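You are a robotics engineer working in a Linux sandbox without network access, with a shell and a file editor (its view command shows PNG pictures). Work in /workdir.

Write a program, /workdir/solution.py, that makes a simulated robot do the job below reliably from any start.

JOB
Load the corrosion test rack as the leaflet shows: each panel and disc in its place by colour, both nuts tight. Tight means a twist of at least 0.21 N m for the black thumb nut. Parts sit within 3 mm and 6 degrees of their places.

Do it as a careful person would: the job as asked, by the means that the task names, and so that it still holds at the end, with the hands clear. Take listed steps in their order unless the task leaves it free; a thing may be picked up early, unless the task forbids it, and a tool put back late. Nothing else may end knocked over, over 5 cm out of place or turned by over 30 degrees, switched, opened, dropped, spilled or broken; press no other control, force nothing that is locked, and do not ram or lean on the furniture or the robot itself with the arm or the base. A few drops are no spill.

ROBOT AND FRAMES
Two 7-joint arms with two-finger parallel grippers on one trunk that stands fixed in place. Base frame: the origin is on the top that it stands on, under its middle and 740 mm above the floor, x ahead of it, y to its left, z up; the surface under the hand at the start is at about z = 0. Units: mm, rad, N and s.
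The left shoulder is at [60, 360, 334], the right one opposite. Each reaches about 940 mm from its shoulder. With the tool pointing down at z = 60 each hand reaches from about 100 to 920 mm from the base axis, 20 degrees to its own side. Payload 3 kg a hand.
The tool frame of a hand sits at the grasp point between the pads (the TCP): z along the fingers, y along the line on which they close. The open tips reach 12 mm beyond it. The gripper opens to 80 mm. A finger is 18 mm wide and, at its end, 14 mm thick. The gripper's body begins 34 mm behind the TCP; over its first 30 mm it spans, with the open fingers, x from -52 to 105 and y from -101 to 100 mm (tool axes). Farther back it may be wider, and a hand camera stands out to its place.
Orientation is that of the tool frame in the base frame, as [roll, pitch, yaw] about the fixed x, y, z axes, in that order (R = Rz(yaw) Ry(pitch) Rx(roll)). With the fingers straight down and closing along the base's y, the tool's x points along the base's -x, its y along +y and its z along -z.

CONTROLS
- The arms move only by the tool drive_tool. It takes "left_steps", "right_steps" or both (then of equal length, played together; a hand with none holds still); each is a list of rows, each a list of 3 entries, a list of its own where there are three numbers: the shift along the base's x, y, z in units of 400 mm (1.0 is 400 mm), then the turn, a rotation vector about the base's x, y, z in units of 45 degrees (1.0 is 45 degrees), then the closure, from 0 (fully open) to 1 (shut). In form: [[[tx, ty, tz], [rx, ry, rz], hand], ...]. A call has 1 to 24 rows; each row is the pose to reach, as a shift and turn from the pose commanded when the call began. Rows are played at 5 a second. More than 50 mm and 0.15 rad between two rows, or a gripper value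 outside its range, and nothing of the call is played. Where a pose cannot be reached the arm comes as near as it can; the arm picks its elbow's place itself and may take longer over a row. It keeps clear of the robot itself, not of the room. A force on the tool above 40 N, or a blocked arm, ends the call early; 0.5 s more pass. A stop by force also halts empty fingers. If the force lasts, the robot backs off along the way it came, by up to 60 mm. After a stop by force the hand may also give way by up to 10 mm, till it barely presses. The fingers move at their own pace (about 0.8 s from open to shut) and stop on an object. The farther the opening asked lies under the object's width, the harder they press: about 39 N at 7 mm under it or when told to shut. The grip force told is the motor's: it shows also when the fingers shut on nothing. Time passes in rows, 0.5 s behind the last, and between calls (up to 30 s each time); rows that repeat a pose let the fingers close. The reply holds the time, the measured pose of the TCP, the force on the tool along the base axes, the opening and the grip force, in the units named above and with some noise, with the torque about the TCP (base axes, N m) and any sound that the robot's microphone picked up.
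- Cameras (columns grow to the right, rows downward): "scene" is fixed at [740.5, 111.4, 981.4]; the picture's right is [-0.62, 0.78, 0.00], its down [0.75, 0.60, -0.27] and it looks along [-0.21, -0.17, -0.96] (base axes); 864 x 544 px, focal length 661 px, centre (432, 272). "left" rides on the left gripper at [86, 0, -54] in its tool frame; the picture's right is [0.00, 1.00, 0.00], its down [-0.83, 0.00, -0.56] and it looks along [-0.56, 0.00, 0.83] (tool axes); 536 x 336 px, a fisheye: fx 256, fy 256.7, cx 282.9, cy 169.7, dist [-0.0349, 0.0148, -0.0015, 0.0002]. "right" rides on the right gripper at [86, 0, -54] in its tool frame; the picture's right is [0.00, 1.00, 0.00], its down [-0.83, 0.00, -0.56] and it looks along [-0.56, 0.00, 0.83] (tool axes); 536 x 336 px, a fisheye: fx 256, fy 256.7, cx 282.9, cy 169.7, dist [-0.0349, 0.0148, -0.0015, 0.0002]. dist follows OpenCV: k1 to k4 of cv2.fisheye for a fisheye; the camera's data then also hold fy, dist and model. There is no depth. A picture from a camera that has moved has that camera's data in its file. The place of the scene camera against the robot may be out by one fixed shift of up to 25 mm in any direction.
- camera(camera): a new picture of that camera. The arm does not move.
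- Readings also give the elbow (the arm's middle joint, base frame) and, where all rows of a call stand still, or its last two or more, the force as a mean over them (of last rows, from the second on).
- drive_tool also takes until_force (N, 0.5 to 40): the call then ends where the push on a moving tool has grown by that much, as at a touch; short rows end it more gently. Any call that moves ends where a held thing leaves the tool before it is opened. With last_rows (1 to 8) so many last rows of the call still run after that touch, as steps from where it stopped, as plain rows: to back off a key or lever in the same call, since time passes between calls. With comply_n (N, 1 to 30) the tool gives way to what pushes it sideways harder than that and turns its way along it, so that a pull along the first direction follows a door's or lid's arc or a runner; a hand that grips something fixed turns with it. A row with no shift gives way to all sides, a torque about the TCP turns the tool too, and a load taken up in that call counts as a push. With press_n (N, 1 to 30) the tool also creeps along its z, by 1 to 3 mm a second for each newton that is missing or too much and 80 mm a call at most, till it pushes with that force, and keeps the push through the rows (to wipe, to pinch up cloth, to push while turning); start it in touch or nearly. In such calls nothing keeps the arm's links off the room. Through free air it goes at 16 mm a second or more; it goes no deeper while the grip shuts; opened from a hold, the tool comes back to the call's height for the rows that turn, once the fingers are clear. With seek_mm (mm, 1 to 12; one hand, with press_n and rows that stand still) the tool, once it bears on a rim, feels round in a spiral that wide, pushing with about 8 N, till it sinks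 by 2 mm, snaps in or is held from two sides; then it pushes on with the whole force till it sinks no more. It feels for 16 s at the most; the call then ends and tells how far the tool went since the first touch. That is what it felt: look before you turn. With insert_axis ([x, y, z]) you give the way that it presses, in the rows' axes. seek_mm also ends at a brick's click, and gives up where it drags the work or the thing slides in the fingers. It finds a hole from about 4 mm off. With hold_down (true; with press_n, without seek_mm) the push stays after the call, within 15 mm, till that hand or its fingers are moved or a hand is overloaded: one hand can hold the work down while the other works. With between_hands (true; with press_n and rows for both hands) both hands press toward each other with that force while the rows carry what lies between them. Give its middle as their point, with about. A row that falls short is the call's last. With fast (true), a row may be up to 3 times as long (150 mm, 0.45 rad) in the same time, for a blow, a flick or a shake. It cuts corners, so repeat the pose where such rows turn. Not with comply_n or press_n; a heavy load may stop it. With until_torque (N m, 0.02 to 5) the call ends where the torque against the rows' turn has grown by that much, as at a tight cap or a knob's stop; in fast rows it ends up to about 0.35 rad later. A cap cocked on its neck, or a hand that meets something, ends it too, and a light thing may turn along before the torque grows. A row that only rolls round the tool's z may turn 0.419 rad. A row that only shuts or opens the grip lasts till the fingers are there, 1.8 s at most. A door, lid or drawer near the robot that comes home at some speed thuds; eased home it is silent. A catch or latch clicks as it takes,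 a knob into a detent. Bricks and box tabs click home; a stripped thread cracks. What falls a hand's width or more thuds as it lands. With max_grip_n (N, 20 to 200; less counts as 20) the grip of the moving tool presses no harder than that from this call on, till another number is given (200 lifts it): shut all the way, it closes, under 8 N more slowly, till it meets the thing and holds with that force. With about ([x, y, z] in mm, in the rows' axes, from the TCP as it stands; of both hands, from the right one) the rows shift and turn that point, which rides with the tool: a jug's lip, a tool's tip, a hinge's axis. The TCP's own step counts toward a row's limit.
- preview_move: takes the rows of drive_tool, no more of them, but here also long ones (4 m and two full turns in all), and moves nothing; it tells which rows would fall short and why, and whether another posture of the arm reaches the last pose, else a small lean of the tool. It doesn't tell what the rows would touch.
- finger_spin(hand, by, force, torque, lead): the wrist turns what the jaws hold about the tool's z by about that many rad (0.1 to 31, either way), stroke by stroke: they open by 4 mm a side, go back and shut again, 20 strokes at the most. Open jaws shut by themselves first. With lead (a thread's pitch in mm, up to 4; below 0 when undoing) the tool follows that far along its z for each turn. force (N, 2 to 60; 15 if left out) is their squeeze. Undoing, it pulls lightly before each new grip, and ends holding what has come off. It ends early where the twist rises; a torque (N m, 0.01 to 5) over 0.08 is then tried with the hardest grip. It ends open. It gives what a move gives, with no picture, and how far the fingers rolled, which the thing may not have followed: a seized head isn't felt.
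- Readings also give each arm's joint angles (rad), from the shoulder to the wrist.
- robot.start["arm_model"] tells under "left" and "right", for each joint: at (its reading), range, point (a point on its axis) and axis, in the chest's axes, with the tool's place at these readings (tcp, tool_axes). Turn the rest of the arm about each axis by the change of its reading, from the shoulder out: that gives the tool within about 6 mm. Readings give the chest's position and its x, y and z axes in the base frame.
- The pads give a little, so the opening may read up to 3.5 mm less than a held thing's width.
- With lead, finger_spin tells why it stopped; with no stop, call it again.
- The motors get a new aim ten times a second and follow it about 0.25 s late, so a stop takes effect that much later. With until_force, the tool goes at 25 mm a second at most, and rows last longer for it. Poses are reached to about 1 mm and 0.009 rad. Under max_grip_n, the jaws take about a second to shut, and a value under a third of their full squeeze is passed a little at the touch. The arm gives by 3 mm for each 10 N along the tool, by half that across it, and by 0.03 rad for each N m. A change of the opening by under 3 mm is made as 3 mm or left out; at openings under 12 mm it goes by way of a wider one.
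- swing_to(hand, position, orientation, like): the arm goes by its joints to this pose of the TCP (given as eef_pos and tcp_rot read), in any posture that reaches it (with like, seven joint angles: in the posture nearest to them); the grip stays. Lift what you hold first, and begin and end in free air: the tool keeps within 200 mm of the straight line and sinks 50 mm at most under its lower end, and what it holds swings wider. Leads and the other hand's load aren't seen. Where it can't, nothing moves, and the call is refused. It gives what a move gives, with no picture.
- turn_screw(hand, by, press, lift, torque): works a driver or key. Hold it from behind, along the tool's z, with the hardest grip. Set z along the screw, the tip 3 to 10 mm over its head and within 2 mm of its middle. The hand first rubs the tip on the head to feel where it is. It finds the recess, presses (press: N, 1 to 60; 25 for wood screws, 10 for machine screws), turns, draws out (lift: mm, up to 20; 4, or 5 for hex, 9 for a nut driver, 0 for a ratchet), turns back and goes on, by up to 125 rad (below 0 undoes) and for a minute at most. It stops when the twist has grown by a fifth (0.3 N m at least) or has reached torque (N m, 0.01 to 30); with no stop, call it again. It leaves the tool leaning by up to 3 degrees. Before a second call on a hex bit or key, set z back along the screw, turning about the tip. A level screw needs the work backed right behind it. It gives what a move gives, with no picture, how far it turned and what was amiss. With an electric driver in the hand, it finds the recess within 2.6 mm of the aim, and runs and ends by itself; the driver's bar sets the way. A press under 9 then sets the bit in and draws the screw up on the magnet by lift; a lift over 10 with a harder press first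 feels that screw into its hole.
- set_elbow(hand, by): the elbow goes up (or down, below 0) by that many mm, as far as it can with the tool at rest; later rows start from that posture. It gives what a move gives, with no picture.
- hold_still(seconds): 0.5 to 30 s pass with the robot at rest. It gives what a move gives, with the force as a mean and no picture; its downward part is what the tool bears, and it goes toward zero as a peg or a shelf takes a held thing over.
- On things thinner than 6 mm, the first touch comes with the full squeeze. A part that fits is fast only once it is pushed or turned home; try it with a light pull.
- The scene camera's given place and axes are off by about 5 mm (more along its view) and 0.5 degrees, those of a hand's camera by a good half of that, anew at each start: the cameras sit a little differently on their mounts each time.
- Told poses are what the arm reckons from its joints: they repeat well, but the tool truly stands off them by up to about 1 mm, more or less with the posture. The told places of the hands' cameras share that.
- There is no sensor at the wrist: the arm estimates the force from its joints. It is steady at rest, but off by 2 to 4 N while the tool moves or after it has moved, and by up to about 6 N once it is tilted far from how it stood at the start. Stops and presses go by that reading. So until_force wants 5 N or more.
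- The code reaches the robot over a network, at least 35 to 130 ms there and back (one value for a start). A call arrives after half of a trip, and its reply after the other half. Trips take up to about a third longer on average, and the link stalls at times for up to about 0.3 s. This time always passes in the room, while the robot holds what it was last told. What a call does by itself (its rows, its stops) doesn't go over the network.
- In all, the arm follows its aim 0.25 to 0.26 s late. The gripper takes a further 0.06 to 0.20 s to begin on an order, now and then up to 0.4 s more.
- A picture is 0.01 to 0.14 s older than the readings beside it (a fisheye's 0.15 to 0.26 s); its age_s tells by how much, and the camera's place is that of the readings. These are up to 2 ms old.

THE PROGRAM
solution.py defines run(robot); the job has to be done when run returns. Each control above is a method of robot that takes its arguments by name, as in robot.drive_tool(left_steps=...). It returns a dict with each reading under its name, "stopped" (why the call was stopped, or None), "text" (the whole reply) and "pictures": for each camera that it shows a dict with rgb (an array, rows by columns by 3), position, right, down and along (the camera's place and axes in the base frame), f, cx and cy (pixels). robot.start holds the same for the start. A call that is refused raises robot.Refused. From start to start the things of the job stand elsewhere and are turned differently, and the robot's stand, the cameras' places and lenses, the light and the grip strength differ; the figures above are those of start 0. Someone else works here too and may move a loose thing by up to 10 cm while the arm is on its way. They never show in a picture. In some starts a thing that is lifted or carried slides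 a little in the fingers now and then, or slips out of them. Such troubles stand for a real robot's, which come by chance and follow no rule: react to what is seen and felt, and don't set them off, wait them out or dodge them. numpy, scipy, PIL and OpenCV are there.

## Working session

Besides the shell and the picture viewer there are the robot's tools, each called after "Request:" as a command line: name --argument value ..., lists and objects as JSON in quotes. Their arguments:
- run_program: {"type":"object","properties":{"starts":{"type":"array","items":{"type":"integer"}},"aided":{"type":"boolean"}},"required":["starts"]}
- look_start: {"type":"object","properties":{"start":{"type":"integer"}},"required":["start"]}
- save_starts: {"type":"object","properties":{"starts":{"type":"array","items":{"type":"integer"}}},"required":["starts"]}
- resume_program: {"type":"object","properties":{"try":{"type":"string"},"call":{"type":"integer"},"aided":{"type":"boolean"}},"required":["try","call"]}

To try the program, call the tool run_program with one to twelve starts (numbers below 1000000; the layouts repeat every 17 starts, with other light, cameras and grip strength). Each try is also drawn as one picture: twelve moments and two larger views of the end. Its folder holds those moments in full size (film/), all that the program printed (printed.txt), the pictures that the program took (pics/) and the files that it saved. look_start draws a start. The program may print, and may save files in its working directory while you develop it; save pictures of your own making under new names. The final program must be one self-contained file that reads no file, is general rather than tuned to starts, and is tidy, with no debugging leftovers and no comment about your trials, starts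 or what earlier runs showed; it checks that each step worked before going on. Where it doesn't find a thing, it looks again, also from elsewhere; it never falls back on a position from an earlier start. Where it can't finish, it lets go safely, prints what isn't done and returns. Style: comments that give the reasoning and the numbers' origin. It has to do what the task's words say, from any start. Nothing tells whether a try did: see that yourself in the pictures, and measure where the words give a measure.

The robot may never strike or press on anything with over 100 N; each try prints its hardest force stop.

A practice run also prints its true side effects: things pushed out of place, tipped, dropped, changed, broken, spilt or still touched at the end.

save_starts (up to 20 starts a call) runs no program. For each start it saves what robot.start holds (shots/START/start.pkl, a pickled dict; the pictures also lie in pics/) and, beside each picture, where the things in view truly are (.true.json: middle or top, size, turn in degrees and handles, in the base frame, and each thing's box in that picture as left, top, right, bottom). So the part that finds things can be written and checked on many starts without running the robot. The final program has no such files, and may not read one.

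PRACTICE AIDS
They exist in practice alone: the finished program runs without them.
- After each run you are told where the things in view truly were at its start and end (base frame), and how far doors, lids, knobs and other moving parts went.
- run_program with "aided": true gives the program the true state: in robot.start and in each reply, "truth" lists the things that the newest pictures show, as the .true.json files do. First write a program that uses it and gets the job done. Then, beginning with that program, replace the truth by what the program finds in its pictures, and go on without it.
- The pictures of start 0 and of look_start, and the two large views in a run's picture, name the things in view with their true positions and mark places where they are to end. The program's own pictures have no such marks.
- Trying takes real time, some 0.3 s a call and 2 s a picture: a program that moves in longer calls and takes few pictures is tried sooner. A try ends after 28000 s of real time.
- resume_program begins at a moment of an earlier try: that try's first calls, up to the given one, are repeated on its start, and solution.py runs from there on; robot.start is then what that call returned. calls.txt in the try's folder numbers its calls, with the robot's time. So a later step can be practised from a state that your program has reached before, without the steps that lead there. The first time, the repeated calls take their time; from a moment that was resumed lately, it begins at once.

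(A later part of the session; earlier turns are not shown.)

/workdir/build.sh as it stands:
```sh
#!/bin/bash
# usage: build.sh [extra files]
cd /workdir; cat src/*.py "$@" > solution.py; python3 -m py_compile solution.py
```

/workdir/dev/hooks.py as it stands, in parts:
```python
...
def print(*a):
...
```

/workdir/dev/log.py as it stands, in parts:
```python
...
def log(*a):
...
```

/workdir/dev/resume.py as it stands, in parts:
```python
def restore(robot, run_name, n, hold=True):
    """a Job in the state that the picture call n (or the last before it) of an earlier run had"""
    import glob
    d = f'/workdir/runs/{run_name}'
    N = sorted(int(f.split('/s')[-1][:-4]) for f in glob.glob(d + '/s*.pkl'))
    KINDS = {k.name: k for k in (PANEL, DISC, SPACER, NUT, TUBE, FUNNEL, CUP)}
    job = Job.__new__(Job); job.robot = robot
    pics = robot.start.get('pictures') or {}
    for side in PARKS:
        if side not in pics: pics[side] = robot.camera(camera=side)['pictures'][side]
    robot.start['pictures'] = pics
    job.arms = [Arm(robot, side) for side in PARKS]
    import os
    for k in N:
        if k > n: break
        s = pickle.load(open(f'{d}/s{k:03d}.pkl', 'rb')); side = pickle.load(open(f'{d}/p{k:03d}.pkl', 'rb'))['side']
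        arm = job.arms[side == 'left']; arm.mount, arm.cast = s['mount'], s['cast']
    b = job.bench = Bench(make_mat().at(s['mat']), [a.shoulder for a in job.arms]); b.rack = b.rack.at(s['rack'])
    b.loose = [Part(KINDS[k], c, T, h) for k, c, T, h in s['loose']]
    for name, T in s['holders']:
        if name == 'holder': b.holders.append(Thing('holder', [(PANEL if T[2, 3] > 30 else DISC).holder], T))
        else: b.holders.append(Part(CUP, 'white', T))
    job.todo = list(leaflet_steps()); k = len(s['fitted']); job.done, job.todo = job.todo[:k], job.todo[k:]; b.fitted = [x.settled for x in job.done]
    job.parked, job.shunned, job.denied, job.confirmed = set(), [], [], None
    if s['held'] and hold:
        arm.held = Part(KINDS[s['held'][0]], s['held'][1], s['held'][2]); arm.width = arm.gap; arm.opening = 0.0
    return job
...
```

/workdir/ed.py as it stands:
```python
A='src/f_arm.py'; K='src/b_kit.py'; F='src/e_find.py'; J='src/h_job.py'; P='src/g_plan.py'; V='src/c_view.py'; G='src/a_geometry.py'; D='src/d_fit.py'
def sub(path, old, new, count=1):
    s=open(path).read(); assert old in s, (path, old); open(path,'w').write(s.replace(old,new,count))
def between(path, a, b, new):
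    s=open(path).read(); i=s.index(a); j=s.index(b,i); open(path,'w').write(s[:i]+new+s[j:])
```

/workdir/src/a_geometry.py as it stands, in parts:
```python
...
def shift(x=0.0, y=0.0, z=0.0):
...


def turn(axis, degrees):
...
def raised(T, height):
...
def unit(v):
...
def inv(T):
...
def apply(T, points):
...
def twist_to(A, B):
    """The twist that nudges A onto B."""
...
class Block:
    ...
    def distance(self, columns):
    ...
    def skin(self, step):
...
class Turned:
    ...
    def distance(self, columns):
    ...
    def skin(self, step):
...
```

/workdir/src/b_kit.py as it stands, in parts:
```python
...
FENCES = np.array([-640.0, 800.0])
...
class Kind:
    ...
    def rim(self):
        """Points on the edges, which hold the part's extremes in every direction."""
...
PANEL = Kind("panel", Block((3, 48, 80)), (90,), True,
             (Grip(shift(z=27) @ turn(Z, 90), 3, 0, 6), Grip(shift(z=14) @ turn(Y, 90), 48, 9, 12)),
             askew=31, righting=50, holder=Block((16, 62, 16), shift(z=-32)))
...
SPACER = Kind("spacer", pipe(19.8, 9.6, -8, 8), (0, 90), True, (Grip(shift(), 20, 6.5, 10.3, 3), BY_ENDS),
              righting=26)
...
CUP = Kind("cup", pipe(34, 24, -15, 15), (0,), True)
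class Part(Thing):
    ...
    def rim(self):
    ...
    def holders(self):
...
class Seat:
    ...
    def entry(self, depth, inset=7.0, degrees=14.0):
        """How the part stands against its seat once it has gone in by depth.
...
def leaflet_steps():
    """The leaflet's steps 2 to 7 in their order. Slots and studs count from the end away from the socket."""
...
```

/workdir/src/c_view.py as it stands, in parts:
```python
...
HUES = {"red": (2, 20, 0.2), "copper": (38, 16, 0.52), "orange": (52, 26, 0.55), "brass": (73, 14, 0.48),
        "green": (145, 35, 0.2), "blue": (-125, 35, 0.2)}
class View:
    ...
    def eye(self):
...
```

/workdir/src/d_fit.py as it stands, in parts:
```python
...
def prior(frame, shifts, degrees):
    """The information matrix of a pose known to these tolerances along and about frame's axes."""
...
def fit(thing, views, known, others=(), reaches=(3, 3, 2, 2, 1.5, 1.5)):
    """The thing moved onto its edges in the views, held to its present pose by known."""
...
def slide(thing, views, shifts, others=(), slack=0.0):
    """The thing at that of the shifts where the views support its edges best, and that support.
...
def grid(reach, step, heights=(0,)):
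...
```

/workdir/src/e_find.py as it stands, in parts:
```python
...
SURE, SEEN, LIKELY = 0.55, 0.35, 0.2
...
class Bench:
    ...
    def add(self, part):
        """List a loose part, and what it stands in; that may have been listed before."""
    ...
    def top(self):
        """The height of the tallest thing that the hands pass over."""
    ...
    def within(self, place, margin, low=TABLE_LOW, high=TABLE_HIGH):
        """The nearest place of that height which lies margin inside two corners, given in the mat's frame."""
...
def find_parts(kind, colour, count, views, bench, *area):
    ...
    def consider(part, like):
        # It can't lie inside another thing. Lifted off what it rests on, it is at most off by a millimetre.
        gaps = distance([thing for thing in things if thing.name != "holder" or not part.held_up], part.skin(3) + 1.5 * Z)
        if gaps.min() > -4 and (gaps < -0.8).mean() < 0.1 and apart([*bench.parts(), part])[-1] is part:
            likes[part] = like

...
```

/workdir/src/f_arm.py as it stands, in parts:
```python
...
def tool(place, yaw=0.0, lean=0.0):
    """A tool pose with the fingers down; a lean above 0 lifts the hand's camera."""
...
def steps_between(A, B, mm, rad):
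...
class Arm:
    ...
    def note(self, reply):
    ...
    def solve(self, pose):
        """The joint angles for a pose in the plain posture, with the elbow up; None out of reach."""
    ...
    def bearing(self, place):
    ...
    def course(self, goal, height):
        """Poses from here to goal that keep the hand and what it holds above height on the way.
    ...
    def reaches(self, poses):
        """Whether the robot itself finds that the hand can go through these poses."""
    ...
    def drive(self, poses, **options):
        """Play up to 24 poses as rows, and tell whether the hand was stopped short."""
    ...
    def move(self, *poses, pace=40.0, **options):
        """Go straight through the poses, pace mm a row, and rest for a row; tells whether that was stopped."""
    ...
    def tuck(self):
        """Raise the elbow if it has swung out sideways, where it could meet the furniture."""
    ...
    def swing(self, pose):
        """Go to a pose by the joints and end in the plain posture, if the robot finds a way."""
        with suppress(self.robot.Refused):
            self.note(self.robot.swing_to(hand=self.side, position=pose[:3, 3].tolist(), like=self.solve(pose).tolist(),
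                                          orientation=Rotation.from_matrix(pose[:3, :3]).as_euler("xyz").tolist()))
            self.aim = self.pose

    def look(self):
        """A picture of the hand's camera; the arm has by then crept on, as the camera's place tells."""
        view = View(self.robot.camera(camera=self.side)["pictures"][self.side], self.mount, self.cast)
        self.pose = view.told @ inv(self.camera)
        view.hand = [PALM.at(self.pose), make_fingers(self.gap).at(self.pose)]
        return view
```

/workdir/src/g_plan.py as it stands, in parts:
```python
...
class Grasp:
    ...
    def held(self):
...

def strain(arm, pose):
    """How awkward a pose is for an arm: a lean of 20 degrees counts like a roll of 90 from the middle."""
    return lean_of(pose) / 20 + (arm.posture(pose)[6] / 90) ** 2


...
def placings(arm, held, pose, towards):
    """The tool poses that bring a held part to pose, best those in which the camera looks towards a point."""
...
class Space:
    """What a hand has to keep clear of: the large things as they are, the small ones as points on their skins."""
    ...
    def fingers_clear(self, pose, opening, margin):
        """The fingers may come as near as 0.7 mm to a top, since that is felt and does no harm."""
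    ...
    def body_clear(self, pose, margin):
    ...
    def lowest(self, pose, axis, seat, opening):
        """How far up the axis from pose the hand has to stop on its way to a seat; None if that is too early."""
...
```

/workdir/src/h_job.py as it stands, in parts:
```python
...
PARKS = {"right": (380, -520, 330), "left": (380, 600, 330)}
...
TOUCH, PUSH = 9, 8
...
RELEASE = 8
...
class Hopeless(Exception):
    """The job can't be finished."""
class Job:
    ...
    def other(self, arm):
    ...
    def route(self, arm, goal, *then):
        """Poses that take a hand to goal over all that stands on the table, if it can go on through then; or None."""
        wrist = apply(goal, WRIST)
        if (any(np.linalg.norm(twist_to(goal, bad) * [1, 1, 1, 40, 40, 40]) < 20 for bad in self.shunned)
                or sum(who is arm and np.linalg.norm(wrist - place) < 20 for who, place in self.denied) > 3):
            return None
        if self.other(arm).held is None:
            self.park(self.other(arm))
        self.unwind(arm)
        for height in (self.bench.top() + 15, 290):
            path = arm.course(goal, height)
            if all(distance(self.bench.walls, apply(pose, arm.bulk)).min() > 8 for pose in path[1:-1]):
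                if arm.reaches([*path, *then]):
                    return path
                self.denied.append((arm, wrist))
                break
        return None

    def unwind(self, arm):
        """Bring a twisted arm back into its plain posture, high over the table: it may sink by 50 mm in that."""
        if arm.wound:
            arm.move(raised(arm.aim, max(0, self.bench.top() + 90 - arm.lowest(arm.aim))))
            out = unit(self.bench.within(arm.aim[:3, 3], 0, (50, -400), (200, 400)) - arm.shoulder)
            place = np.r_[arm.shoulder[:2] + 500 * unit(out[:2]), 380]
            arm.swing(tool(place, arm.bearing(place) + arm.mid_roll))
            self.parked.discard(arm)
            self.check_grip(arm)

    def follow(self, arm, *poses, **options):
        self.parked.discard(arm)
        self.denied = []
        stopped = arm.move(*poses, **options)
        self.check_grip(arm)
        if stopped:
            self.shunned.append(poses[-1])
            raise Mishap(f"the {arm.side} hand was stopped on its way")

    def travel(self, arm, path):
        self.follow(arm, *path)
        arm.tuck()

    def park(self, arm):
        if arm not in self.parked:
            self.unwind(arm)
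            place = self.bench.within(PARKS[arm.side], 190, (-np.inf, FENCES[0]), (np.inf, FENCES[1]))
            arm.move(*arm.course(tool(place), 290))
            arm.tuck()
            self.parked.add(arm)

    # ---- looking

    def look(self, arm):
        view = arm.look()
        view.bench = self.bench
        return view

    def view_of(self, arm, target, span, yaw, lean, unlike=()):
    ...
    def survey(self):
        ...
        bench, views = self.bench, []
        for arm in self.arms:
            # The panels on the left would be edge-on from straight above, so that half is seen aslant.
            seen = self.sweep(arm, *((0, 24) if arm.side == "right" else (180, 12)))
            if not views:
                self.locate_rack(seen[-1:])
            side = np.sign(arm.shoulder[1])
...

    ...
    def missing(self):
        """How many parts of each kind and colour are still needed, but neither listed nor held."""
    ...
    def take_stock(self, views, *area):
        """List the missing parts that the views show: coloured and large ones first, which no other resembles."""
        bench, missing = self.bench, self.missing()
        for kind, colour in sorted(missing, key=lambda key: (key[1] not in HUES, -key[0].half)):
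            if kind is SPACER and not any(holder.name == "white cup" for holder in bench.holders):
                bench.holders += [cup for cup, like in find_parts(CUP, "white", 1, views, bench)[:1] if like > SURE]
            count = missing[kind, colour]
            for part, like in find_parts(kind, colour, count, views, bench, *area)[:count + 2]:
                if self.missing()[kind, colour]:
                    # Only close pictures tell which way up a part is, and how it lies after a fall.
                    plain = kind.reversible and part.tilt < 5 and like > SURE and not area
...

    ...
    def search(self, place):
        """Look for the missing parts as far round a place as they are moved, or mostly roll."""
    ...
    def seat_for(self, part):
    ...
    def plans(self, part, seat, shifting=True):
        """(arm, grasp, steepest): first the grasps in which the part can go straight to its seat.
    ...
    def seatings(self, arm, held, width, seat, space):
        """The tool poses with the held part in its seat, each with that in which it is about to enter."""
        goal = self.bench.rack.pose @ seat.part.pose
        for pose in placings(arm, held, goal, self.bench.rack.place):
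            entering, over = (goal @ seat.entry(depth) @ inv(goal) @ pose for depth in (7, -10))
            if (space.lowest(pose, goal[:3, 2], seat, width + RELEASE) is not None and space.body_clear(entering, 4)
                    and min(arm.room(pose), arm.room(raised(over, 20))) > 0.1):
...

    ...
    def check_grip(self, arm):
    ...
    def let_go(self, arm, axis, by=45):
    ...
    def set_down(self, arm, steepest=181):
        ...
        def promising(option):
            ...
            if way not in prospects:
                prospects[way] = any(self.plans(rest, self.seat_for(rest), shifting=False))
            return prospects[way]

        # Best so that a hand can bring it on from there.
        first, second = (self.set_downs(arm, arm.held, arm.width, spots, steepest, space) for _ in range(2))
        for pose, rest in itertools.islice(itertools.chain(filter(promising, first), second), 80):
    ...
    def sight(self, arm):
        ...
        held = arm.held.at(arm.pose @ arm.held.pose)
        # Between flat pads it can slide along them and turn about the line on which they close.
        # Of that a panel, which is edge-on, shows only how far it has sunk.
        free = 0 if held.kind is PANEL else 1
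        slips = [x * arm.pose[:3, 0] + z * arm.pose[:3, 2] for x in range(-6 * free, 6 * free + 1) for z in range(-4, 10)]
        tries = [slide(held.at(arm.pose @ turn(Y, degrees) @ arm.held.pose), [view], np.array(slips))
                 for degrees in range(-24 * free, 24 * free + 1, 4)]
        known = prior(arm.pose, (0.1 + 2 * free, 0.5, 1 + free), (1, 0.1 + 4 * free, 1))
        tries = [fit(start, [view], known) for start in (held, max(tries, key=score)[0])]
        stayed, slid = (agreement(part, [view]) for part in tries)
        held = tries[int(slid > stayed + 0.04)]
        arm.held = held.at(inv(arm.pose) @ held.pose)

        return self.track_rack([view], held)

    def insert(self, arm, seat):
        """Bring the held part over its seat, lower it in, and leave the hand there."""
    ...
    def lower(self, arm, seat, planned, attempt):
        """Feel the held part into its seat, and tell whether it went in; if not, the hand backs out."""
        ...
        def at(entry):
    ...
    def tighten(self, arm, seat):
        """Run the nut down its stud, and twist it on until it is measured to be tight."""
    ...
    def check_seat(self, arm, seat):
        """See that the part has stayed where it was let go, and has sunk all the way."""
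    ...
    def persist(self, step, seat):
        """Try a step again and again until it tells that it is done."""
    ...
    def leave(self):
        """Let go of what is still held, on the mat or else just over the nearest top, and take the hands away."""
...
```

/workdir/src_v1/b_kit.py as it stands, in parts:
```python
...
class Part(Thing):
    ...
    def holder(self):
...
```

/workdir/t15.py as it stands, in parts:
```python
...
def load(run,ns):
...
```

```bash
cd /workdir && cp -r src src_v2e && python3 - <<'E'
from ed import *
between(J, "        if self.other(arm).held is None:\n            self.park(self.other(arm))", "    def follow(self", '''        if self.other(arm).held is None:
            self.park(self.other(arm))
        if arm.wound:
            self.free(arm)
        paths = (arm.course(goal, height) for height in (self.bench.top() + 15, 290))
        path = next((path for path in paths
                     if all(distance(self.bench.walls, apply(pose, arm.bulk)).min() > 8 for pose in path[1:-1])), None)
        if path is None or arm.reaches([*path, *then]):
            return path
        stuck = all(who is not arm for who, _ in self.denied) and not arm.reaches(path[:1])
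        self.denied.append((arm, wrist))
        if stuck:
            self.free(arm)
            return self.route(arm, goal, *then)
        return None

    def free(self, arm):
        """Swing a twisted or stuck arm back into its plain posture, high over the table: it may sink by 50 mm in that.

        An arm that is stretched, or has joints in line, can't go straight up; a step aside frees it.
        """
        space, height = Space(self.bench), self.bench.top() + 90
        for aside in sorted(grid(60, 30), key=np.linalg.norm):
            start = shift(*aside) @ arm.aim
            path = [start, raised(start, max(0, height - arm.lowest(start)))]
            clear = not aside.any() or all(space.body_clear(pose, 5) and space.fingers_clear(pose, arm.gap, 5)
                                           for pose in steps_between(arm.aim, start, 10, 1))
            if clear and arm.reaches(path) and not arm.move(*path):
                out = unit(self.bench.within(start[:3, 3], 0, (50, -400), (200, 400)) - arm.shoulder)
                place = np.r_[arm.shoulder[:2] + 500 * unit(out[:2]), 380]
                arm.swing(tool(place, arm.bearing(place) + arm.mid_roll))
                break
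        self.parked.discard(arm)
        self.check_grip(arm)

''')
between(J, "    def park(self, arm):", "    # ---- looking", '''    def park(self, arm):
        if arm in self.parked:
            return
        goal = tool(self.bench.within(PARKS[arm.side], 190, (-np.inf, FENCES[0]), (np.inf, FENCES[1])))
        for stuck in (arm.wound, True):
            if stuck:
                self.free(arm)
            if not arm.move(*arm.course(goal, 290)):
                arm.tuck()
                self.parked.add(arm)
                return
        raise Hopeless(f"the {arm.side} hand can't get out of the way")

''')
sub(J, '''        for arm in self.arms:
            self.park(arm)
''', '''        for arm in self.arms:
            with suppress(Hopeless):
                self.park(arm)
''')
# cup
between(J, "        bench, missing = self.bench, self.missing()", "            count = missing[kind, colour]", '''        bench, missing = self.bench, self.missing()
        if missing and not any(holder.name == "white cup" for holder in bench.holders):
            missing[CUP, "white"] = 1
        for kind, colour in sorted(missing, key=lambda key: (key[1] not in HUES, -key[0].half)):
''')
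sub(J, '''                if self.missing()[kind, colour]:
''', '''                if kind is CUP and like > SURE:
                    bench.holders.append(part)
                    break
                if self.missing()[kind, colour]:
''')
# panel in a holder's slot
sub(F, '''        # It can't lie inside another thing. Lifted off what it rests on, it is at most off by a millimetre.
        gaps = distance([thing for thing in things if thing.name != "holder" or not part.held_up], part.skin(3) + 1.5 * Z)
''', '''        # It can't lie inside another thing, but a panel may stick in a holder's slot in any way.
        # Lifted off what it rests on, it is at most off by a millimetre.
        solid = [thing for thing in things if thing.name != "holder" or not (part.held_up or kind is PANEL)]
        gaps = distance(solid, part.skin(3) + 1.5 * Z)
''')
# roomy set-downs
sub(J, '''                prospects[way] = any(self.plans(rest, self.seat_for(rest), shifting=False))
            return prospects[way]

        # Best so that a hand can bring it on from there.
''', '''                prospects[way] = any(self.plans(rest, self.seat_for(rest), shifting=False))
            return prospects[way] and rest.distance(space.points).min() > 22

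        # Best so that a hand can bring it on from there, with room for a finger all round.
''')
# slides
sub(J, '''        goal = self.bench.rack.pose @ seat.part.pose
        for pose in placings(arm, held, goal, self.bench.rack.place):
            entering, over = (goal @ seat.entry(depth) @ inv(goal) @ pose for depth in (7, -10))
''', '''        goal = self.bench.rack.pose @ seat.part.pose
        for pose in placings(arm, held, goal, self.bench.rack.place):
            entering, over = (goal @ seat.entry(depth) @ inv(goal) @ pose for depth in (7, -max(10, sinkage(held))))
''')
sub(P, '''def strain(arm, pose):''', '''def sinkage(held):
    """How far a held part may slide down and still be held: its top then lies 2 mm over the fingertips."""
    return 10 - held.rim()[:, 2].min()


def strain(arm, pose):''')
between(J, "        # Between flat pads it can slide along them", "        tries = [fit(start, [view], known)", '''        # Between flat pads it can slide along them and turn about the line on which they close.
        # A panel is edge-on and shows none of that.
        free = int(held.kind is not PANEL)
        slips = free * np.array([x * arm.pose[:3, 0] + z * arm.pose[:3, 2]
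                                 for x in range(-6, 7) for z in np.arange(-4, sinkage(arm.held))])
        tries = [slide(held.at(arm.pose @ turn(Y, degrees) @ arm.held.pose), [view], slips)
                 for degrees in range(-24 * free, 24 * free + 1, 4)]
        known = prior(arm.pose, (0.1 + 2 * free, 0.5, 0.1 + 2 * free), (1, 0.1 + 4 * free, 1))
''')
sub(J, '''        arm.held = held.at(inv(arm.pose) @ held.pose)

        return''', '''        arm.held = held.at(inv(arm.pose) @ held.pose)
        return''')
E
grep -n "def lower" -A58 src/h_job.py | tail -34; grep -h -B9 'LOWER.*panel' runs/026_*/log.txt | grep -E 'sight|n[56] until_force=9.*TOUCH' | grep -A1 sight | grep -c TOUCH;  grep -h -A3 'sight.*z.*h-\?9[0-9]\|sight.*z.*h-\?8[0-9]' runs/02[367]_*/log.txt | grep -B1 'until_force=9.*TOUCH' | cut -c1-150 | head
```

```text
516-        end = shift(z=height or -1.5)
517-        if is_panel:
518-            # The slot is 1.1 mm wider than the panel is thick. Rubbing round for it would turn the
519-            # panel between the pads, so the corner hops across till it goes down unhindered.
520-            for aside in map(shift, (0, 0.8, -0.8, 1.6, -1.6, 2.4, -2.4)):
521-                self.follow(arm, at(aside @ seat.entry(-5)), pace=10)
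522-                if not feel(aside @ seat.entry(7), 2.5) or (at(seat.entry(4)) - arm.pose)[:3, 3] @ axis > 0:
523-                    # Along to the slot's end and a little beyond, upright against it, and back to the middle.
524-                    for inset, degrees in ((-2 - attempt, 14), (-2 - attempt, 0), (0, 0)):
525-                        feel(aside @ seat.entry(7, inset, degrees), 3, 2 * TOUCH)
526-                    feel(aside @ end, 4)
527-                    break
528-        else:
529-            self.follow(arm, at(seat.entry(-3)), pace=10)
530-            feel(end, 5)
531-            if sunk() < seat.least:
532-                seek(4 + attempt)
533-            # A stud widens 21 mm under its tip. A disc tips off that step by itself, a spacer may stay on it.
534-            if seat.part.kind is SPACER and seat.least < sunk() < 25:
535-                seek(2)
536-        if sunk() < seat.least:
537-            self.follow(arm, shift(*((max(sunk(), 0) + 10) * axis)) @ arm.aim, pace=10)
538-            return False
539-        return True
540-
541-    def tighten(self, arm, seat):
542-        """Run the nut down its stud, and twist it on until it is measured to be tight."""
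543-        place, grip = apply(arm.pose, arm.held.place), NUT.grips[0]
544-        over = (grip.frame[2, 3] + grip.deepest) * Z
545-        down = np.r_[place[:2], seat.part.place[2]] + over
546-        arm.held = None
547-        arm.jaws(arm.width + RELEASE + 4)
548-        arm.move(tool(place + over, heading(-arm.aim[:3, 0])))
549-        series = 0
21
#135 t342 drive r n2  p[359.0, -83.1, 119.9] F[0.9, 0.7, -1.4] T-0.09 q[-0.3, 0.1, 1.0, 2.7, -1.6, 0.2, -0.2] gap3.1/34  
#136 t343 drive r n6 until_force=9 p[359.7, -82.6, 115.8] F[0.3, 1.3, -1.6] T-0.21 q[-0.3, 0.1, 0.9, 2.7, -1.6, 0.3, -0.2] gap3.1/34 stopped in row 3:
--
#171 t396 drive r n2  p[313.6, -38.6, 121.2] F[0.5, 0.7, 0.6] T0.01 q[0.0, 0.1, 0.8, 2.7, -1.4, 0.3, -0.1] gap3.1/34  
#172 t398 drive r n6 until_force=9 p[314.6, -37.2, 115.8] F[0.5, -0.4, 0.0] T-0.05 q[0.0, 0.1, 0.8, 2.7, -1.5, 0.3, -0.1] gap3.1/34 stopped in row 4: 
--
#209 t451 drive r n2  p[268.0, 7.3, 122.0] F[0.0, 1.3, -0.6] T-0.05 q[0.2, 0.1, 0.7, 2.7, -1.4, 0.2, -0.1] gap3.1/34  
#210 t453 drive r n6 until_force=9 p[269.5, 8.8, 116.9] F[0.9, 1.1, -1.5] T-0.05 q[0.2, 0.1, 0.7, 2.7, -1.4, 0.2, -0.0] gap3.1/34 stopped in row 5: TO
--
#192 t382 drive r n2  p[267.0, 7.7, 121.5] F[1.0, -0.6, 1.8] T0.03 q[-0.1, 0.1, 1.0, 2.7, -1.3, 0.3, -0.1] gap3.0/33  
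```

```bash
cd /workdir && python3 - <<'E'
from ed import *
between(J, "    def lower(self, arm, seat, planned, attempt):", "    def tighten(self", '''    def lower(self, arm, seat, planned, attempt):
        """Feel the held part into its seat, and tell whether it went in; if not, the hand backs out."""
        goal = self.bench.rack.pose @ seat.part.pose
        axis, is_panel = goal[:3, 2], seat.part.kind is PANEL
        spin = min((turn(Z, degrees) for degrees in range(0, 360, 180 if is_panel else 1)),
                   key=lambda spin: np.linalg.norm(twist_to(planned, goal @ spin @ inv(arm.held.pose))[3:]))

        def at(entry):
            return goal @ entry @ spin @ inv(arm.held.pose)

        def short_of(entry):
            return (arm.pose - at(entry))[:3, 3] @ axis

        def sunk():
            return seat.way - short_of(np.eye(4))

        def feel(entry, pace, force=TOUCH):
            stopped = arm.move(at(entry), pace=pace, until_force=force)
            self.check_grip(arm)
            return stopped

        def seek(width):
            arm.drive([arm.aim] * 3, press_n=PUSH, seek_mm=width, insert_axis=(-axis).tolist())
            self.check_grip(arm)

        def gauge():
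            """Find out how far a panel has slid in the fingers, by where its corner meets the top beside the slot."""
            self.follow(arm, at(shift(5) @ seat.entry(-sinkage(arm.held))), pace=10)
            feel(shift(5) @ seat.entry(15), 2.5)
            arm.held = arm.held.at(arm.held.pose @ shift(z=-short_of(seat.entry(0))))
            self.follow(arm, at(shift(5) @ seat.entry(-5)), pace=10)

        def hop():
            """The slot is 1.1 mm wider than the panel is thick. Rubbing round for it would turn the
            panel between the pads, so the corner hops across till it goes down unhindered."""
            for aside in map(shift, (0, 0.8, -0.8, 1.6, -1.6, 2.4, -2.4)):
                self.follow(arm, at(aside @ seat.entry(-5)), pace=10)
                if not feel(aside @ seat.entry(7), 2.5) or short_of(seat.entry(4)) < 0:
                    # Along to the slot's end and a little beyond, upright against it, and back to the middle.
                    for inset, degrees in ((-2 - attempt, 14), (-2 - attempt, 0), (0, 0)):
                        feel(aside @ seat.entry(7, inset, degrees), 3, 2 * TOUCH)
                    feel(aside @ end, 4)
                    return

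        height = Space(self.bench).lowest(at(np.eye(4)), axis, seat, arm.width + RELEASE)
        if height is None:
            return False
        end = shift(z=height or -1.5)
        if is_panel:
            if attempt:
                gauge()
            if not feel(seat.entry(-5), 5):
                hop()
        else:
            self.follow(arm, at(seat.entry(-3)), pace=10)
            feel(end, 5)
            if sunk() < seat.least:
                seek(4 + attempt)
            # A stud widens 21 mm under its tip. A disc tips off that step by itself, a spacer may stay on it.
            if seat.part.kind is SPACER and seat.least < sunk() < 25:
                seek(2)
        if sunk() < seat.least:
            self.follow(arm, shift(*((max(sunk(), 0) + 10) * axis)) @ arm.aim, pace=10)
            return False
        return True

''')
E
grep -n -E 'PICKED.*blue|sight' runs/027_start206/log.txt | head -4 | cut -c1-200; sed -n 214,225p runs/027_start206/log.txt | cut -c1-140; grep -n 'DROPPED red' -B4 -A3 runs/027_start210/log.txt | cut -c1-120
```

```text
187:>> sight [0.0 -0.1 26.9] z[0.00 0.00 -1.00] h-90.5 agree 0.70 0.72 0.58 True rack [392.3 -17.9 0.0] z[0.00 0.00 1.00] h44.9 TRUE held [-1.1 -0.5 28. ] tilt 24
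216:>> PICKED 0s blue panel [190.9 70.6 47.3] z[0.00 0.00 1.00] h45.0 H right stage None held [-0.0 -0.0 27.3] z[-0.00 0.00 -1.00] h-90.0
219:>> sight [-0.0 -0.0 27.7] z[-0.00 0.01 -1.00] h-90.5 agree 0.61 0.62 0.53 True rack [392.4 -17.8 0.0] z[0.00 0.00 1.00] h44.8 TRUE held [-0.8 -0.3 44.9] tilt 24
238:>> sight [-0.0 -0.1 37.6] z[-0.00 0.00 -1.00] h-90.5 agree 0.61 0.68 0.52 True rack [392.6 -17.8 0.0] z[0.00 0.00 1.00] h44.8 TRUE held [ 3.2  0.  42.7] tilt 29
#201 t467 drive r n1 max_grip_n=200.0 p[191.5, 71.2, 76.0] F[-0.5, -0.9, 0.2] T-0.01 q[0.7, 0.3, 0.5, 2.5, -0.4, 0.4, -0.8] gap3.1/31  
#202 t468 drive r n4  p[191.0, 70.7, 105.8] F[0.2, 0.4, -1.9] T-0.01 q[0.7, 0.2, 0.6, 2.6, -0.3, 0.4, -0.9] gap2.1/31  
>> PICKED 0s blue panel [190.9 70.6 47.3] z[0.00 0.00 1.00] h45.0 H right stage None held [-0.0 -0.0 27.3] z[-0.00 0.00 -1.00] h-90.0
#204 t472 drive r n12  p[310.6, -39.1, 125.3] F[-0.3, -0.6, -0.8] T0.2 q[-0.3, 0.0, 1.2, 2.7, -1.4, 0.3, -0.2] gap2.1/31  
#205 camera right
>> sight [-0.0 -0.0 27.7] z[-0.00 0.01 -1.00] h-90.5 agree 0.61 0.62 0.53 True rack [392.4 -17.8 0.0] z[0.00 0.00 1.00] h44.8 TRUE held [-0.
#206 t473 drive r n2  p[312.0, -37.8, 122.3] F[-4.5, -1.8, 6.6] T0.17 q[-0.3, 0.1, 1.2, 2.7, -1.4, 0.3, -0.2] gap2.1/31  
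#207 t474 drive r n6 until_force=9 p[312.0, -37.4, 121.3] F[0.0, -0.4, -1.6] T0.25 q[-0.3, 0.1, 1.2, 2.7, -1.4, 0.3, -0.2] gap2.1/31 stopped
#208 t475 drive r n2  p[312.9, -38.8, 121.7] F[-0.1, -0.4, -1.0] T0.22 q[-0.3, 0.1, 1.2, 2.7, -1.4, 0.3, -0.2] gap2.1/30  
#209 t476 drive r n6 until_force=9 p[312.5, -38.0, 121.0] F[0.6, -0.6, -0.8] T0.08 q[-0.3, 0.1, 1.2, 2.7, -1.4, 0.3, -0.2] gap2.1/31 stopped
#210 t477 drive r n2  p[312.4, -39.4, 121.3] F[-0.5, -0.4, -2.0] T0.05 q[-0.3, 0.1, 1.2, 2.7, -1.4, 0.3, -0.2] gap2.1/31  
#211 t478 drive r n6 until_force=9 p[312.4, -39.4, 120.6] F[-1.2, -0.7, -1.2] T0.24 q[-0.3, 0.1, 1.2, 2.7, -1.4, 0.3, -0.2] gap2.1/31 stoppe
89-#84 t222 drive l n1 max_grip_n=200.0 p[384.6, 199.2, 75.1] F[0.7, 0.1, 0.6] T0.2 q[0.3, 0.1, 0.1, 2.8, -0.1, 0.2, -1.
90-#85 t224 drive l n4  p[384.5, 199.2, 105.1] F[0.2, 0.4, -0.1] T0.03 q[0.3, -0.0, 0.1, 2.8, 0.0, 0.3, -1.1] gap3.1/30 
91->> PICKED 0s red panel [385.3 199.4 48.0] z[0.00 0.00 1.00] h-1.5 H left stage None held [-0.2 -0.1 26.7] z[0.00 0.00
92-#87 t225 drive l n4  p[384.7, 167.9, 204.6] F[0.7, 0.1, -0.1] T-0.03 q[0.4, -0.3, 0.2, 2.8, 0.1, 0.6, -1.1] gap17.1/0
93:>> DROPPED red panel [384.7 167.9 204.6]
94-#88 t226 hold_ r n0 seconds=1 p[380.2, -519.3, 330.3] F[-2.0, 0.2, -0.2] T0.03 q[-0.6, -0.6, 0.2, 2.6, 0.1, 1.1, -0.6
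95-#89 t228 drive l n1  p[385.2, 167.7, 204.5] F[0.0, 0.4, 0.1] T0.04 q[0.4, -0.3, 0.2, 2.8, 0.1, 0.6, -1.1] gap0.0/23  
96-#90 t229 drive l n1  p[385.2, 167.7, 204.4] F[0.0, 0.4, 0.1] T0.04 q[0.4, -0.3, 0.2, 2.8, 0.1, 0.6, -1.1] gap30.0/0  
```

```bash
cd /workdir && python3 - <<'E'
from ed import *
sub(J, '''            if attempt:
                gauge()
''', '''            # Where less of it is left between the pads they give more, by up to a millimetre.
            if attempt or arm.gap < arm.width - 0.4:
                gauge()
''')
E
grep -n 'DROPPED orange' -A5 runs/027_start204/log.txt | cut -c1-110; cat > exp/e33.py <<'E'
def experiment(robot):
    t = robot.start['t']; steps = list(leaflet_steps()); log('>> t', t)
    def order(job, fitted, first):
        job.done = [steps[i] for i in fitted]; job.bench.fitted = [s.settled for s in job.done]
        job.todo = [steps[first]] + [s for s in steps if s not in job.done and s is not steps[first]]
        return steps[first]
    if abs(t - 468) < 2:
        job = restore(robot, '027_start206', 205); R = job.arms[0]; R.width = 3.1; seat = order(job, [1], 2)
        job.insert(R, seat); job.let_go(R, (job.bench.rack.pose @ seat.part.pose)[:3, 2]); job.check_seat(R, seat)
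    elif abs(t - 229) < 2:
        job = restore(robot, '027_start210', 93); seat = order(job, [], 0)
        job.search(np.array([385, 168, 200.])); job.persist(job.fill, seat)
    elif abs(t - 500) < 2:
        job = restore(robot, '027_start209', 241, hold=False); job.park(job.arms[0])
    else:
        job = restore(robot, '027_start204', 482); seat = order(job, [1, 2, 4, 5, 18], 19)
        have = Counter((p.kind, p.colour) for p in job.bench.loose); job.todo = [seat]
        job.search(np.array([520, 190, 200.])); job.persist(job.fill, seat)
    job.leave()
E
./build.sh dev/log.py dev/hooks.py dev/resume.py exp/e33.py
```

```text
501:>> DROPPED orange funnel [510.2 108.5 212.3]
502-#468 t878 hold_ r n0 seconds=1 p[380.3, -440.6, 329.7] F[-1.0, -0.5, 0.1] T-0.03 q[-0.2, -0.7, -0.1, 2.7, 
503-#469 t881 drive l n1  p[510.1, 108.6, 212.1] F[2.0, 1.2, -1.3] T-0.03 q[0.2, 0.1, 0.3, 2.3, -0.0, 0.8, -1.
504-#470 t882 drive l n1  p[510.1, 108.6, 212.0] F[2.0, 1.2, -1.3] T-0.03 q[0.2, 0.1, 0.3, 2.3, -0.0, 0.8, -1.
505->> PRINT Trying again: the orange funnel slipped out of the fingers.
506-#472 t885 drive l n9  p[502.9, 96.4, 212.4] F[-0.4, 1.2, 0.8] T-0.04 q[0.2, 0.1, 0.4, 2.3, -0.2, 0.7, -1.6
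```

Request:
resume_program --try "027_start209" --call 241

```text
start 209: the program ran to its end; ended at 503 s after 6 calls; force stops 0; side effects: none; picture: runs/030_start209/film.png
truly, at the start (base frame, mm): steel disc middle [573.0, -199.0, 20.0], turned 135.0 degrees; nylon spacer middle [727.0, -109.0, 16.0], turned -85.0 degrees; copper disc middle [567.0, -298.0, 20.0], turned 135.0 degrees; nylon spacer middle [450.0, -263.0, 8.0], turned 101.0 degrees; brass disc middle [474.0, -205.0, 20.0], turned 135.0 degrees; nylon spacer middle [736.0, -232.0, 8.0], turned -8.0 degrees; steel disc middle [620.0, -245.0, 20.0], turned 135.0 degrees; nylon spacer middle [619.0, 30.0, 16.0], turned -102.0 degrees; copper disc middle [527.0, -152.0, 20.0], turned 135.0 degrees; nylon spacer middle [701.0, -369.0, 8.0], turned -158.0 degrees; brass disc middle [520.0, -252.0, 20.0], turned 135.0 degrees; nylon spacer middle [653.0, -113.0, 16.0], turned -129.0 degrees; red scribed panel middle [131.0, 131.0, 48.0], turned 135.0 degrees; white scribed panel middle [244.0, 124.0, 48.0], turned 135.0 degrees; blue scribed panel middle [191.0, 71.0, 48.0], turned 135.0 degrees; green scribed panel middle [184.0, 184.0, 48.0], turned 135.0 degrees
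truly, at the end (base frame, mm): steel disc middle [573.0, -199.0, 20.0], turned 135.0 degrees; nylon spacer middle [727.0, -109.0, 16.0], turned -85.0 degrees; copper disc middle [567.0, -298.0, 20.0], turned 135.0 degrees; nylon spacer middle [450.0, -263.0, 8.0], turned 101.0 degrees; brass disc middle [474.0, -205.0, 20.0], turned 135.0 degrees; nylon spacer middle [736.0, -232.0, 8.0], turned -8.0 degrees; steel disc middle [620.0, -245.0, 20.0], turned 135.0 degrees; nylon spacer middle [619.0, 30.0, 16.0], turned -102.0 degrees; copper disc middle [527.0, -152.0, 20.0], turned 135.0 degrees; nylon spacer middle [701.0, -369.0, 8.0], turned -158.0 degrees; brass disc middle [520.0, -252.0, 20.0], turned 135.0 degrees; nylon spacer middle [653.0, -113.0, 16.0], turned -129.0 degrees; red scribed panel middle [421.0, -125.0, 69.0], turned 135.0 degrees; white scribed panel middle [376.0, -80.0, 69.0], turned 135.0 degrees; blue scribed panel middle [297.0, -86.0, 10.0], turned -121.0 degrees; green scribed panel middle [286.0, 11.0, 69.0], turned 135.0 degrees
tart209', 241, hold=False); job.park(job.arms[0])
                                                           ~~~~~~~~^^^^^^^^^^^^^
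  File "solution.py", line 1495, in park
    self.free(arm)
    ~~~~~~~~~^^^^^
  File "solution.py", line 1471, in free
    arm.swing(tool(place, arm.bearing(place) + arm.mid_roll))
    ~~~~~~~~~^^^^^^^^^^^^^^^^^^^^^^^^^^^^^^^^^^^^^^^^^^^^^^^^
  File "solution.py", line 1205, in swing
    self.note(self.robot.swing_to(hand=self.side, position=pose[:3, 3].tolist(), like=self.solve(pose).tolist(),
                                                                                      ^^^^^^^^^^^^^^^^^^^^^^^
AttributeError: 'NoneType' object has no attribute 'tolist'
```

Request:
resume_program --try "027_start210" --call 90

```text
start 210: the program ran to its end; ended at 341 s after 54 calls; force stops 0; side effects: none; picture: runs/031_start210/film.png
truly, at the start (base frame, mm): steel disc middle [465.0, -346.0, 20.0], turned 90.0 degrees; nylon spacer middle [638.0, -446.0, 16.0], turned 135.0 degrees; copper disc middle [390.0, -412.0, 20.0], turned 90.0 degrees; nylon spacer middle [622.0, -385.0, 16.0], turned 63.0 degrees; brass disc middle [390.0, -280.0, 20.0], turned 90.0 degrees; nylon spacer middle [630.0, -316.0, 16.0], turned -145.0 degrees; steel disc middle [465.0, -412.0, 20.0], turned 90.0 degrees; nylon spacer middle [412.0, -518.0, 8.0], turned -106.0 degrees; copper disc middle [465.0, -280.0, 20.0], turned 90.0 degrees; nylon spacer middle [643.0, -242.0, 16.0], turned 102.0 degrees; brass disc middle [390.0, -346.0, 20.0], turned 90.0 degrees; nylon spacer middle [553.0, -463.0, 8.0], turned 163.0 degrees; red scribed panel middle [385.0, 200.0, 48.0], turned 90.0 degrees; white scribed panel middle [460.0, 115.0, 48.0], turned 90.0 degrees; blue scribed panel middle [385.0, 115.0, 48.0], turned 90.0 degrees; green scribed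 panel middle [460.0, 200.0, 48.0], turned 90.0 degrees
truly, at the end (base frame, mm): steel disc middle [465.0, -346.0, 20.0], turned 90.0 degrees; nylon spacer middle [638.0, -446.0, 16.0], turned 135.0 degrees; copper disc middle [390.0, -412.0, 20.0], turned 90.0 degrees; nylon spacer middle [622.0, -385.0, 16.0], turned 64.0 degrees; brass disc middle [390.0, -280.0, 20.0], turned 90.0 degrees; nylon spacer middle [630.0, -316.0, 16.0], turned -145.0 degrees; steel disc middle [465.0, -412.0, 20.0], turned 90.0 degrees; nylon spacer middle [412.0, -518.0, 8.0], turned -106.0 degrees; copper disc middle [465.0, -280.0, 20.0], turned 90.0 degrees; nylon spacer middle [643.0, -242.0, 16.0], turned 102.0 degrees; brass disc middle [390.0, -346.0, 20.0], turned 90.0 degrees; nylon spacer middle [553.0, -463.0, 8.0], turned 163.0 degrees; red scribed panel middle [410.0, -186.0, 69.0], turned -90.0 degrees; white scribed panel middle [460.0, 115.0, 48.0], turned 90.0 degrees; blue scribed panel middle [385.0, 115.0, 48.0], turned 90.0 degrees; green scribed panel middle [460.0, 200.0, 48.0], turned 90.0 degrees
```

Request:
resume_program --try "027_start206" --call 202

```text
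start 206: the program ran to its end; ended at 508 s after 27 calls; force stops 0; side effects: none; picture: runs/032_start206/film.png
truly, at the start (base frame, mm): steel disc middle [573.0, -199.0, 20.0], turned 135.0 degrees; nylon spacer middle [736.0, -334.0, 8.0], turned 82.0 degrees; copper disc middle [567.0, -298.0, 20.0], turned 135.0 degrees; nylon spacer middle [586.0, -117.0, 16.0], turned -54.0 degrees; brass disc middle [474.0, -205.0, 20.0], turned 135.0 degrees; nylon spacer middle [742.0, -264.0, 8.0], turned -141.0 degrees; steel disc middle [620.0, -245.0, 20.0], turned 135.0 degrees; nylon spacer middle [721.0, -87.0, 16.0], turned -78.0 degrees; copper disc middle [527.0, -152.0, 20.0], turned 135.0 degrees; nylon spacer middle [654.0, -1.0, 16.0], turned -155.0 degrees; brass disc middle [520.0, -252.0, 20.0], turned 135.0 degrees; nylon spacer middle [736.0, -204.0, 8.0], turned 49.0 degrees; red scribed panel middle [131.0, 131.0, 48.0], turned 135.0 degrees; white scribed panel middle [244.0, 124.0, 48.0], turned 135.0 degrees; blue scribed panel middle [191.0, 71.0, 48.0], turned 135.0 degrees; green scribed panel middle [184.0, 184.0, 48.0], turned 135.0 degrees
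truly, at the end (base frame, mm): steel disc middle [573.0, -199.0, 20.0], turned 135.0 degrees; nylon spacer middle [736.0, -334.0, 8.0], turned 82.0 degrees; copper disc middle [567.0, -298.0, 20.0], turned 135.0 degrees; nylon spacer middle [586.0, -117.0, 16.0], turned -54.0 degrees; brass disc middle [474.0, -205.0, 20.0], turned 135.0 degrees; nylon spacer middle [742.0, -264.0, 8.0], turned -141.0 degrees; steel disc middle [620.0, -245.0, 20.0], turned 135.0 degrees; nylon spacer middle [721.0, -87.0, 16.0], turned -78.0 degrees; copper disc middle [527.0, -152.0, 20.0], turned 135.0 degrees; nylon spacer middle [654.0, -1.0, 16.0], turned -155.0 degrees; brass disc middle [520.0, -252.0, 20.0], turned 135.0 degrees; nylon spacer middle [736.0, -204.0, 8.0], turned 49.0 degrees; red scribed panel middle [144.0, 125.0, 50.0], turned 123.0 degrees; white scribed panel middle [376.0, -80.0, 69.0], turned 135.0 degrees; blue scribed panel middle [331.0, -35.0, 69.0], turned 135.0 degrees; green scribed panel middle [184.0, 184.0, 48.0], turned 135.0 degrees
```

```bash
cd /workdir
grep -vE 'camera' runs/030_start209/log.txt | cut -c1-150 | head -8; echo; grep -E 'drive r|>>' runs/032_start206/log.txt | cut -c1-150 | head -22; cat > /tmp/c.py <<'E'
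import sys; sys.path.insert(0,'/workdir')
from np1 import *
bad=0;n=0
for s in range(17):
    st=load(s); rb=types.SimpleNamespace(start=st)
    for side in PARKS:
        arm=Arm(rb,side); sg=np.sign(arm.shoulder[1])
        for b in range(-100,61,10):
            out=apply(turn(Z,b*sg),[500,0,0]); place=np.r_[arm.shoulder[:2]+out[:2],380]
            n+=1; bad+=arm.solve(tool(place,arm.bearing(place)+arm.mid_roll)) is None
print(n,bad)
E
python3 /tmp/c.py
```

```text
>> t 499.6
#3 t501 drive r n23  p[268.8, -4.5, 139.0] F[-0.4, 0.9, 1.5] T-0.27 q[0.2, 0.0, 0.6, 2.8, -1.1, -0.1, -0.5] gap10.9/0  
#4 preview_move right hand would fall short: row 2 (row 2: the arm can't take that pose from this posture; short by 102.0 mm and 0.0 rad; another post
#6 t503 drive r n5  p[238.5, -4.6, 243.4] F[-0.9, 0.8, 0.9] T-0.21 q[1.5, -0.5, -0.5, 2.9, -0.5, 0.3, -0.9] gap10.9/0  
Traceback (most recent call last):
  File "solution.py", line 2255, in run
    try: experiment(Spy(robot))
         ~~~~~~~~~~^^^^^^^^^^^^

>> t 468.4
#5 t473 drive r n12  p[307.5, -41.6, 137.0] F[-0.1, -0.7, -0.8] T0.08 q[-0.3, -0.1, 1.2, 2.8, -1.1, 0.2, -0.4] gap2.1/31  
>> sight [-0.0 -0.0 27.3] z[-0.00 -0.01 -1.00] h-88.9 agree 0.63 0.63 0.57 True rack [392.2 -18.0 0.0] z[0.00 0.00 1.00] h44.8 
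#7 t474 drive r n2  p[310.9, -39.1, 139.3] F[-0.1, -1.2, -1.1] T0.19 q[-0.3, -0.1, 1.2, 2.8, -1.1, 0.2, -0.4] gap2.1/30  
#8 t476 drive r n17 until_force=9 p[312.3, -38.2, 133.9] F[0.7, -1.6, -1.5] T0.25 q[-0.4, -0.0, 1.2, 2.7, -1.3, 0.2, -0.3] gap2.1/31 stopped in row 4:
#9 t477 drive r n2  p[307.7, -36.7, 137.2] F[1.0, -1.3, -2.5] T0.31 q[-0.3, -0.1, 1.2, 2.8, -1.2, 0.2, -0.3] gap2.1/31  
#10 t478 drive r n2 until_force=9 p[304.9, -39.8, 136.1] F[0.3, -0.6, -1.8] T0.14 q[-0.3, -0.1, 1.2, 2.8, -1.2, 0.2, -0.3] gap2.1/31  
#11 t479 drive r n2  p[304.9, -39.8, 136.0] F[0.3, -0.7, -1.8] T0.15 q[-0.3, -0.1, 1.2, 2.8, -1.2, 0.2, -0.3] gap2.1/31  
#12 t480 drive r n6 until_force=9 p[307.9, -36.8, 124.9] F[-0.2, -1.1, -2.0] T0.22 q[-0.4, 0.1, 1.2, 2.7, -1.4, 0.3, -0.1] gap2.1/31  
#13 t482 drive r n5 until_force=18 p[301.4, -31.2, 125.4] F[2.2, -4.1, -0.3] T0.05 q[-0.4, 0.0, 1.3, 2.7, -1.4, 0.3, -0.1] gap2.1/31  
#14 t484 drive r n9 until_force=18 p[316.5, -44.8, 121.7] F[-1.6, 0.3, -1.0] T0.16 q[-0.5, 0.2, 1.1, 2.7, -1.6, 0.1, -0.2] gap2.1/31  
#15 t485 drive r n2 until_force=18 p[317.4, -45.5, 121.9] F[-3.2, 2.4, -1.1] T0.15 q[-0.5, 0.2, 1.1, 2.7, -1.6, 0.1, -0.2] gap2.1/31  
#16 t487 drive r n5 until_force=9 p[321.0, -43.2, 112.1] F[-0.8, -0.2, -0.5] T0.12 q[-0.5, 0.3, 1.1, 2.7, -1.7, 0.2, -0.1] gap2.1/30 stopped in row 5:
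>> LOWER blue panel in slot 3 True
#17 t488 drive r n1  p[320.9, -43.2, 112.0] F[-0.7, 0.0, -0.5] T0.11 q[-0.5, 0.3, 1.1, 2.7, -1.7, 0.2, -0.1] gap11.2/0  
#18 t489 drive r n2  p[320.9, -43.2, 112.0] F[-0.8, 0.0, -0.5] T0.12 q[-0.5, 0.3, 1.1, 2.7, -1.7, 0.2, -0.1] gap11.2/0  
#19 t492 drive r n4  p[309.8, -54.1, 154.4] F[-1.1, -0.3, -2.3] T0.13 q[0.7, -0.1, 0.1, 2.9, -0.4, -0.0, -1.2] gap11.2/0  
#21 t494 drive r n9  p[332.4, -33.6, 156.7] F[0.0, -0.2, -1.1] T0.14 q[0.9, -0.0, 0.0, 2.6, -0.1, 0.6, -1.0] gap11.2/0  
#24 t499 drive r n21  p[320.1, -43.3, 154.6] F[0.1, -0.3, -1.5] T0.2 q[0.9, -0.1, -0.1, 2.9, -0.4, 0.1, -2.7] gap11.2/0  
>> SEATED blue panel in slot 3 2 [ 0.37 -0.41  0.08] [-0.31 -0.17  0.35] 0.64 0.64 True
#26 t505 drive r n23  p[355.0, -326.4, 307.6] F[-0.1, 0.4, -0.9] T0.03 q[0.2, -0.9, -0.1, 2.9, -0.0, 1.0, -1.5] gap11.2/0  
#27 t508 drive r n15  p[380.2, -520.0, 330.2] F[-0.7, 0.2, -1.2] T0.11 q[-0.4, -0.6, -0.1, 2.6, -0.0, 1.1, -0.4] gap11.2/0  
578 0
```

```bash
cd /workdir && grep -n "def load" -A4 tools.py; python3 - <<'E'
from ed import *
between(A, '''        with suppress(self.robot.Refused):
            self.note(self.robot.swing_to''', "    def look(self):", '''        plain = self.solve(pose)
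        with suppress(self.robot.Refused):
            self.note(self.robot.swing_to(hand=self.side, position=pose[:3, 3].tolist(),
                                          orientation=Rotation.from_matrix(pose[:3, :3]).as_euler("xyz").tolist(),
                                          like=(self.zero if plain is None else plain).tolist()))
            self.aim = self.pose

''')
sub('dev/resume.py', "    import os\n", '''    import os, types
    first = types.SimpleNamespace(start=pickle.load(open('/workdir/shots/0/start.pkl', 'rb')))
    for a in job.arms:
        b = Arm(first, a.side)
        for key in ('zero', 'pivots', 'axes', 'tool_at_zero', 'mid_roll', 'shoulder', 'other_shoulder'): setattr(a, key, getattr(b, key))
''')
E
ls shots/0; ./build.sh dev/log.py dev/hooks.py dev/resume.py exp/e33.py
```

```text
2:def load(s): return pickle.load(open(f'/workdir/shots/{s}/start.pkl','rb'))
3-def truth(s): return json.load(open(f'/workdir/shots/{s}/pics/000_scene.true.json'))['things']
4-def save(name, rgb): cv2.imwrite('/workdir/v/'+name, np.ascontiguousarray(rgb[...,::-1]))
5-def pk(f): return pickle.load(open(f,'rb'))
6-def montage(ims, name, cols=2, scale=1.0):
pics
start.pkl
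```

Request:
resume_program --try "027_start209" --call 241

```text
start 209: the program ran to its end; ended at 512 s after 10 calls; force stops 0; side effects: none; picture: runs/033_start209/film.png
truly, at the start (base frame, mm): steel disc middle [573.0, -199.0, 20.0], turned 135.0 degrees; nylon spacer middle [727.0, -109.0, 16.0], turned -85.0 degrees; copper disc middle [567.0, -298.0, 20.0], turned 135.0 degrees; nylon spacer middle [450.0, -263.0, 8.0], turned 101.0 degrees; brass disc middle [474.0, -205.0, 20.0], turned 135.0 degrees; nylon spacer middle [736.0, -232.0, 8.0], turned -8.0 degrees; steel disc middle [620.0, -245.0, 20.0], turned 135.0 degrees; nylon spacer middle [619.0, 30.0, 16.0], turned -102.0 degrees; copper disc middle [527.0, -152.0, 20.0], turned 135.0 degrees; nylon spacer middle [701.0, -369.0, 8.0], turned -158.0 degrees; brass disc middle [520.0, -252.0, 20.0], turned 135.0 degrees; nylon spacer middle [653.0, -113.0, 16.0], turned -129.0 degrees; red scribed panel middle [131.0, 131.0, 48.0], turned 135.0 degrees; white scribed panel middle [244.0, 124.0, 48.0], turned 135.0 degrees; blue scribed panel middle [191.0, 71.0, 48.0], turned 135.0 degrees; green scribed panel middle [184.0, 184.0, 48.0], turned 135.0 degrees
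truly, at the end (base frame, mm): steel disc middle [573.0, -199.0, 20.0], turned 135.0 degrees; nylon spacer middle [727.0, -109.0, 16.0], turned -85.0 degrees; copper disc middle [567.0, -298.0, 20.0], turned 135.0 degrees; nylon spacer middle [450.0, -263.0, 8.0], turned 101.0 degrees; brass disc middle [474.0, -205.0, 20.0], turned 135.0 degrees; nylon spacer middle [736.0, -232.0, 8.0], turned -8.0 degrees; steel disc middle [620.0, -245.0, 20.0], turned 135.0 degrees; nylon spacer middle [619.0, 30.0, 16.0], turned -102.0 degrees; copper disc middle [527.0, -152.0, 20.0], turned 135.0 degrees; nylon spacer middle [701.0, -369.0, 8.0], turned -158.0 degrees; brass disc middle [520.0, -252.0, 20.0], turned 135.0 degrees; nylon spacer middle [653.0, -113.0, 16.0], turned -129.0 degrees; red scribed panel middle [421.0, -125.0, 69.0], turned 135.0 degrees; white scribed panel middle [376.0, -80.0, 69.0], turned 135.0 degrees; blue scribed panel middle [297.0, -86.0, 10.0], turned -121.0 degrees; green scribed panel middle [286.0, 11.0, 69.0], turned 135.0 degrees
```

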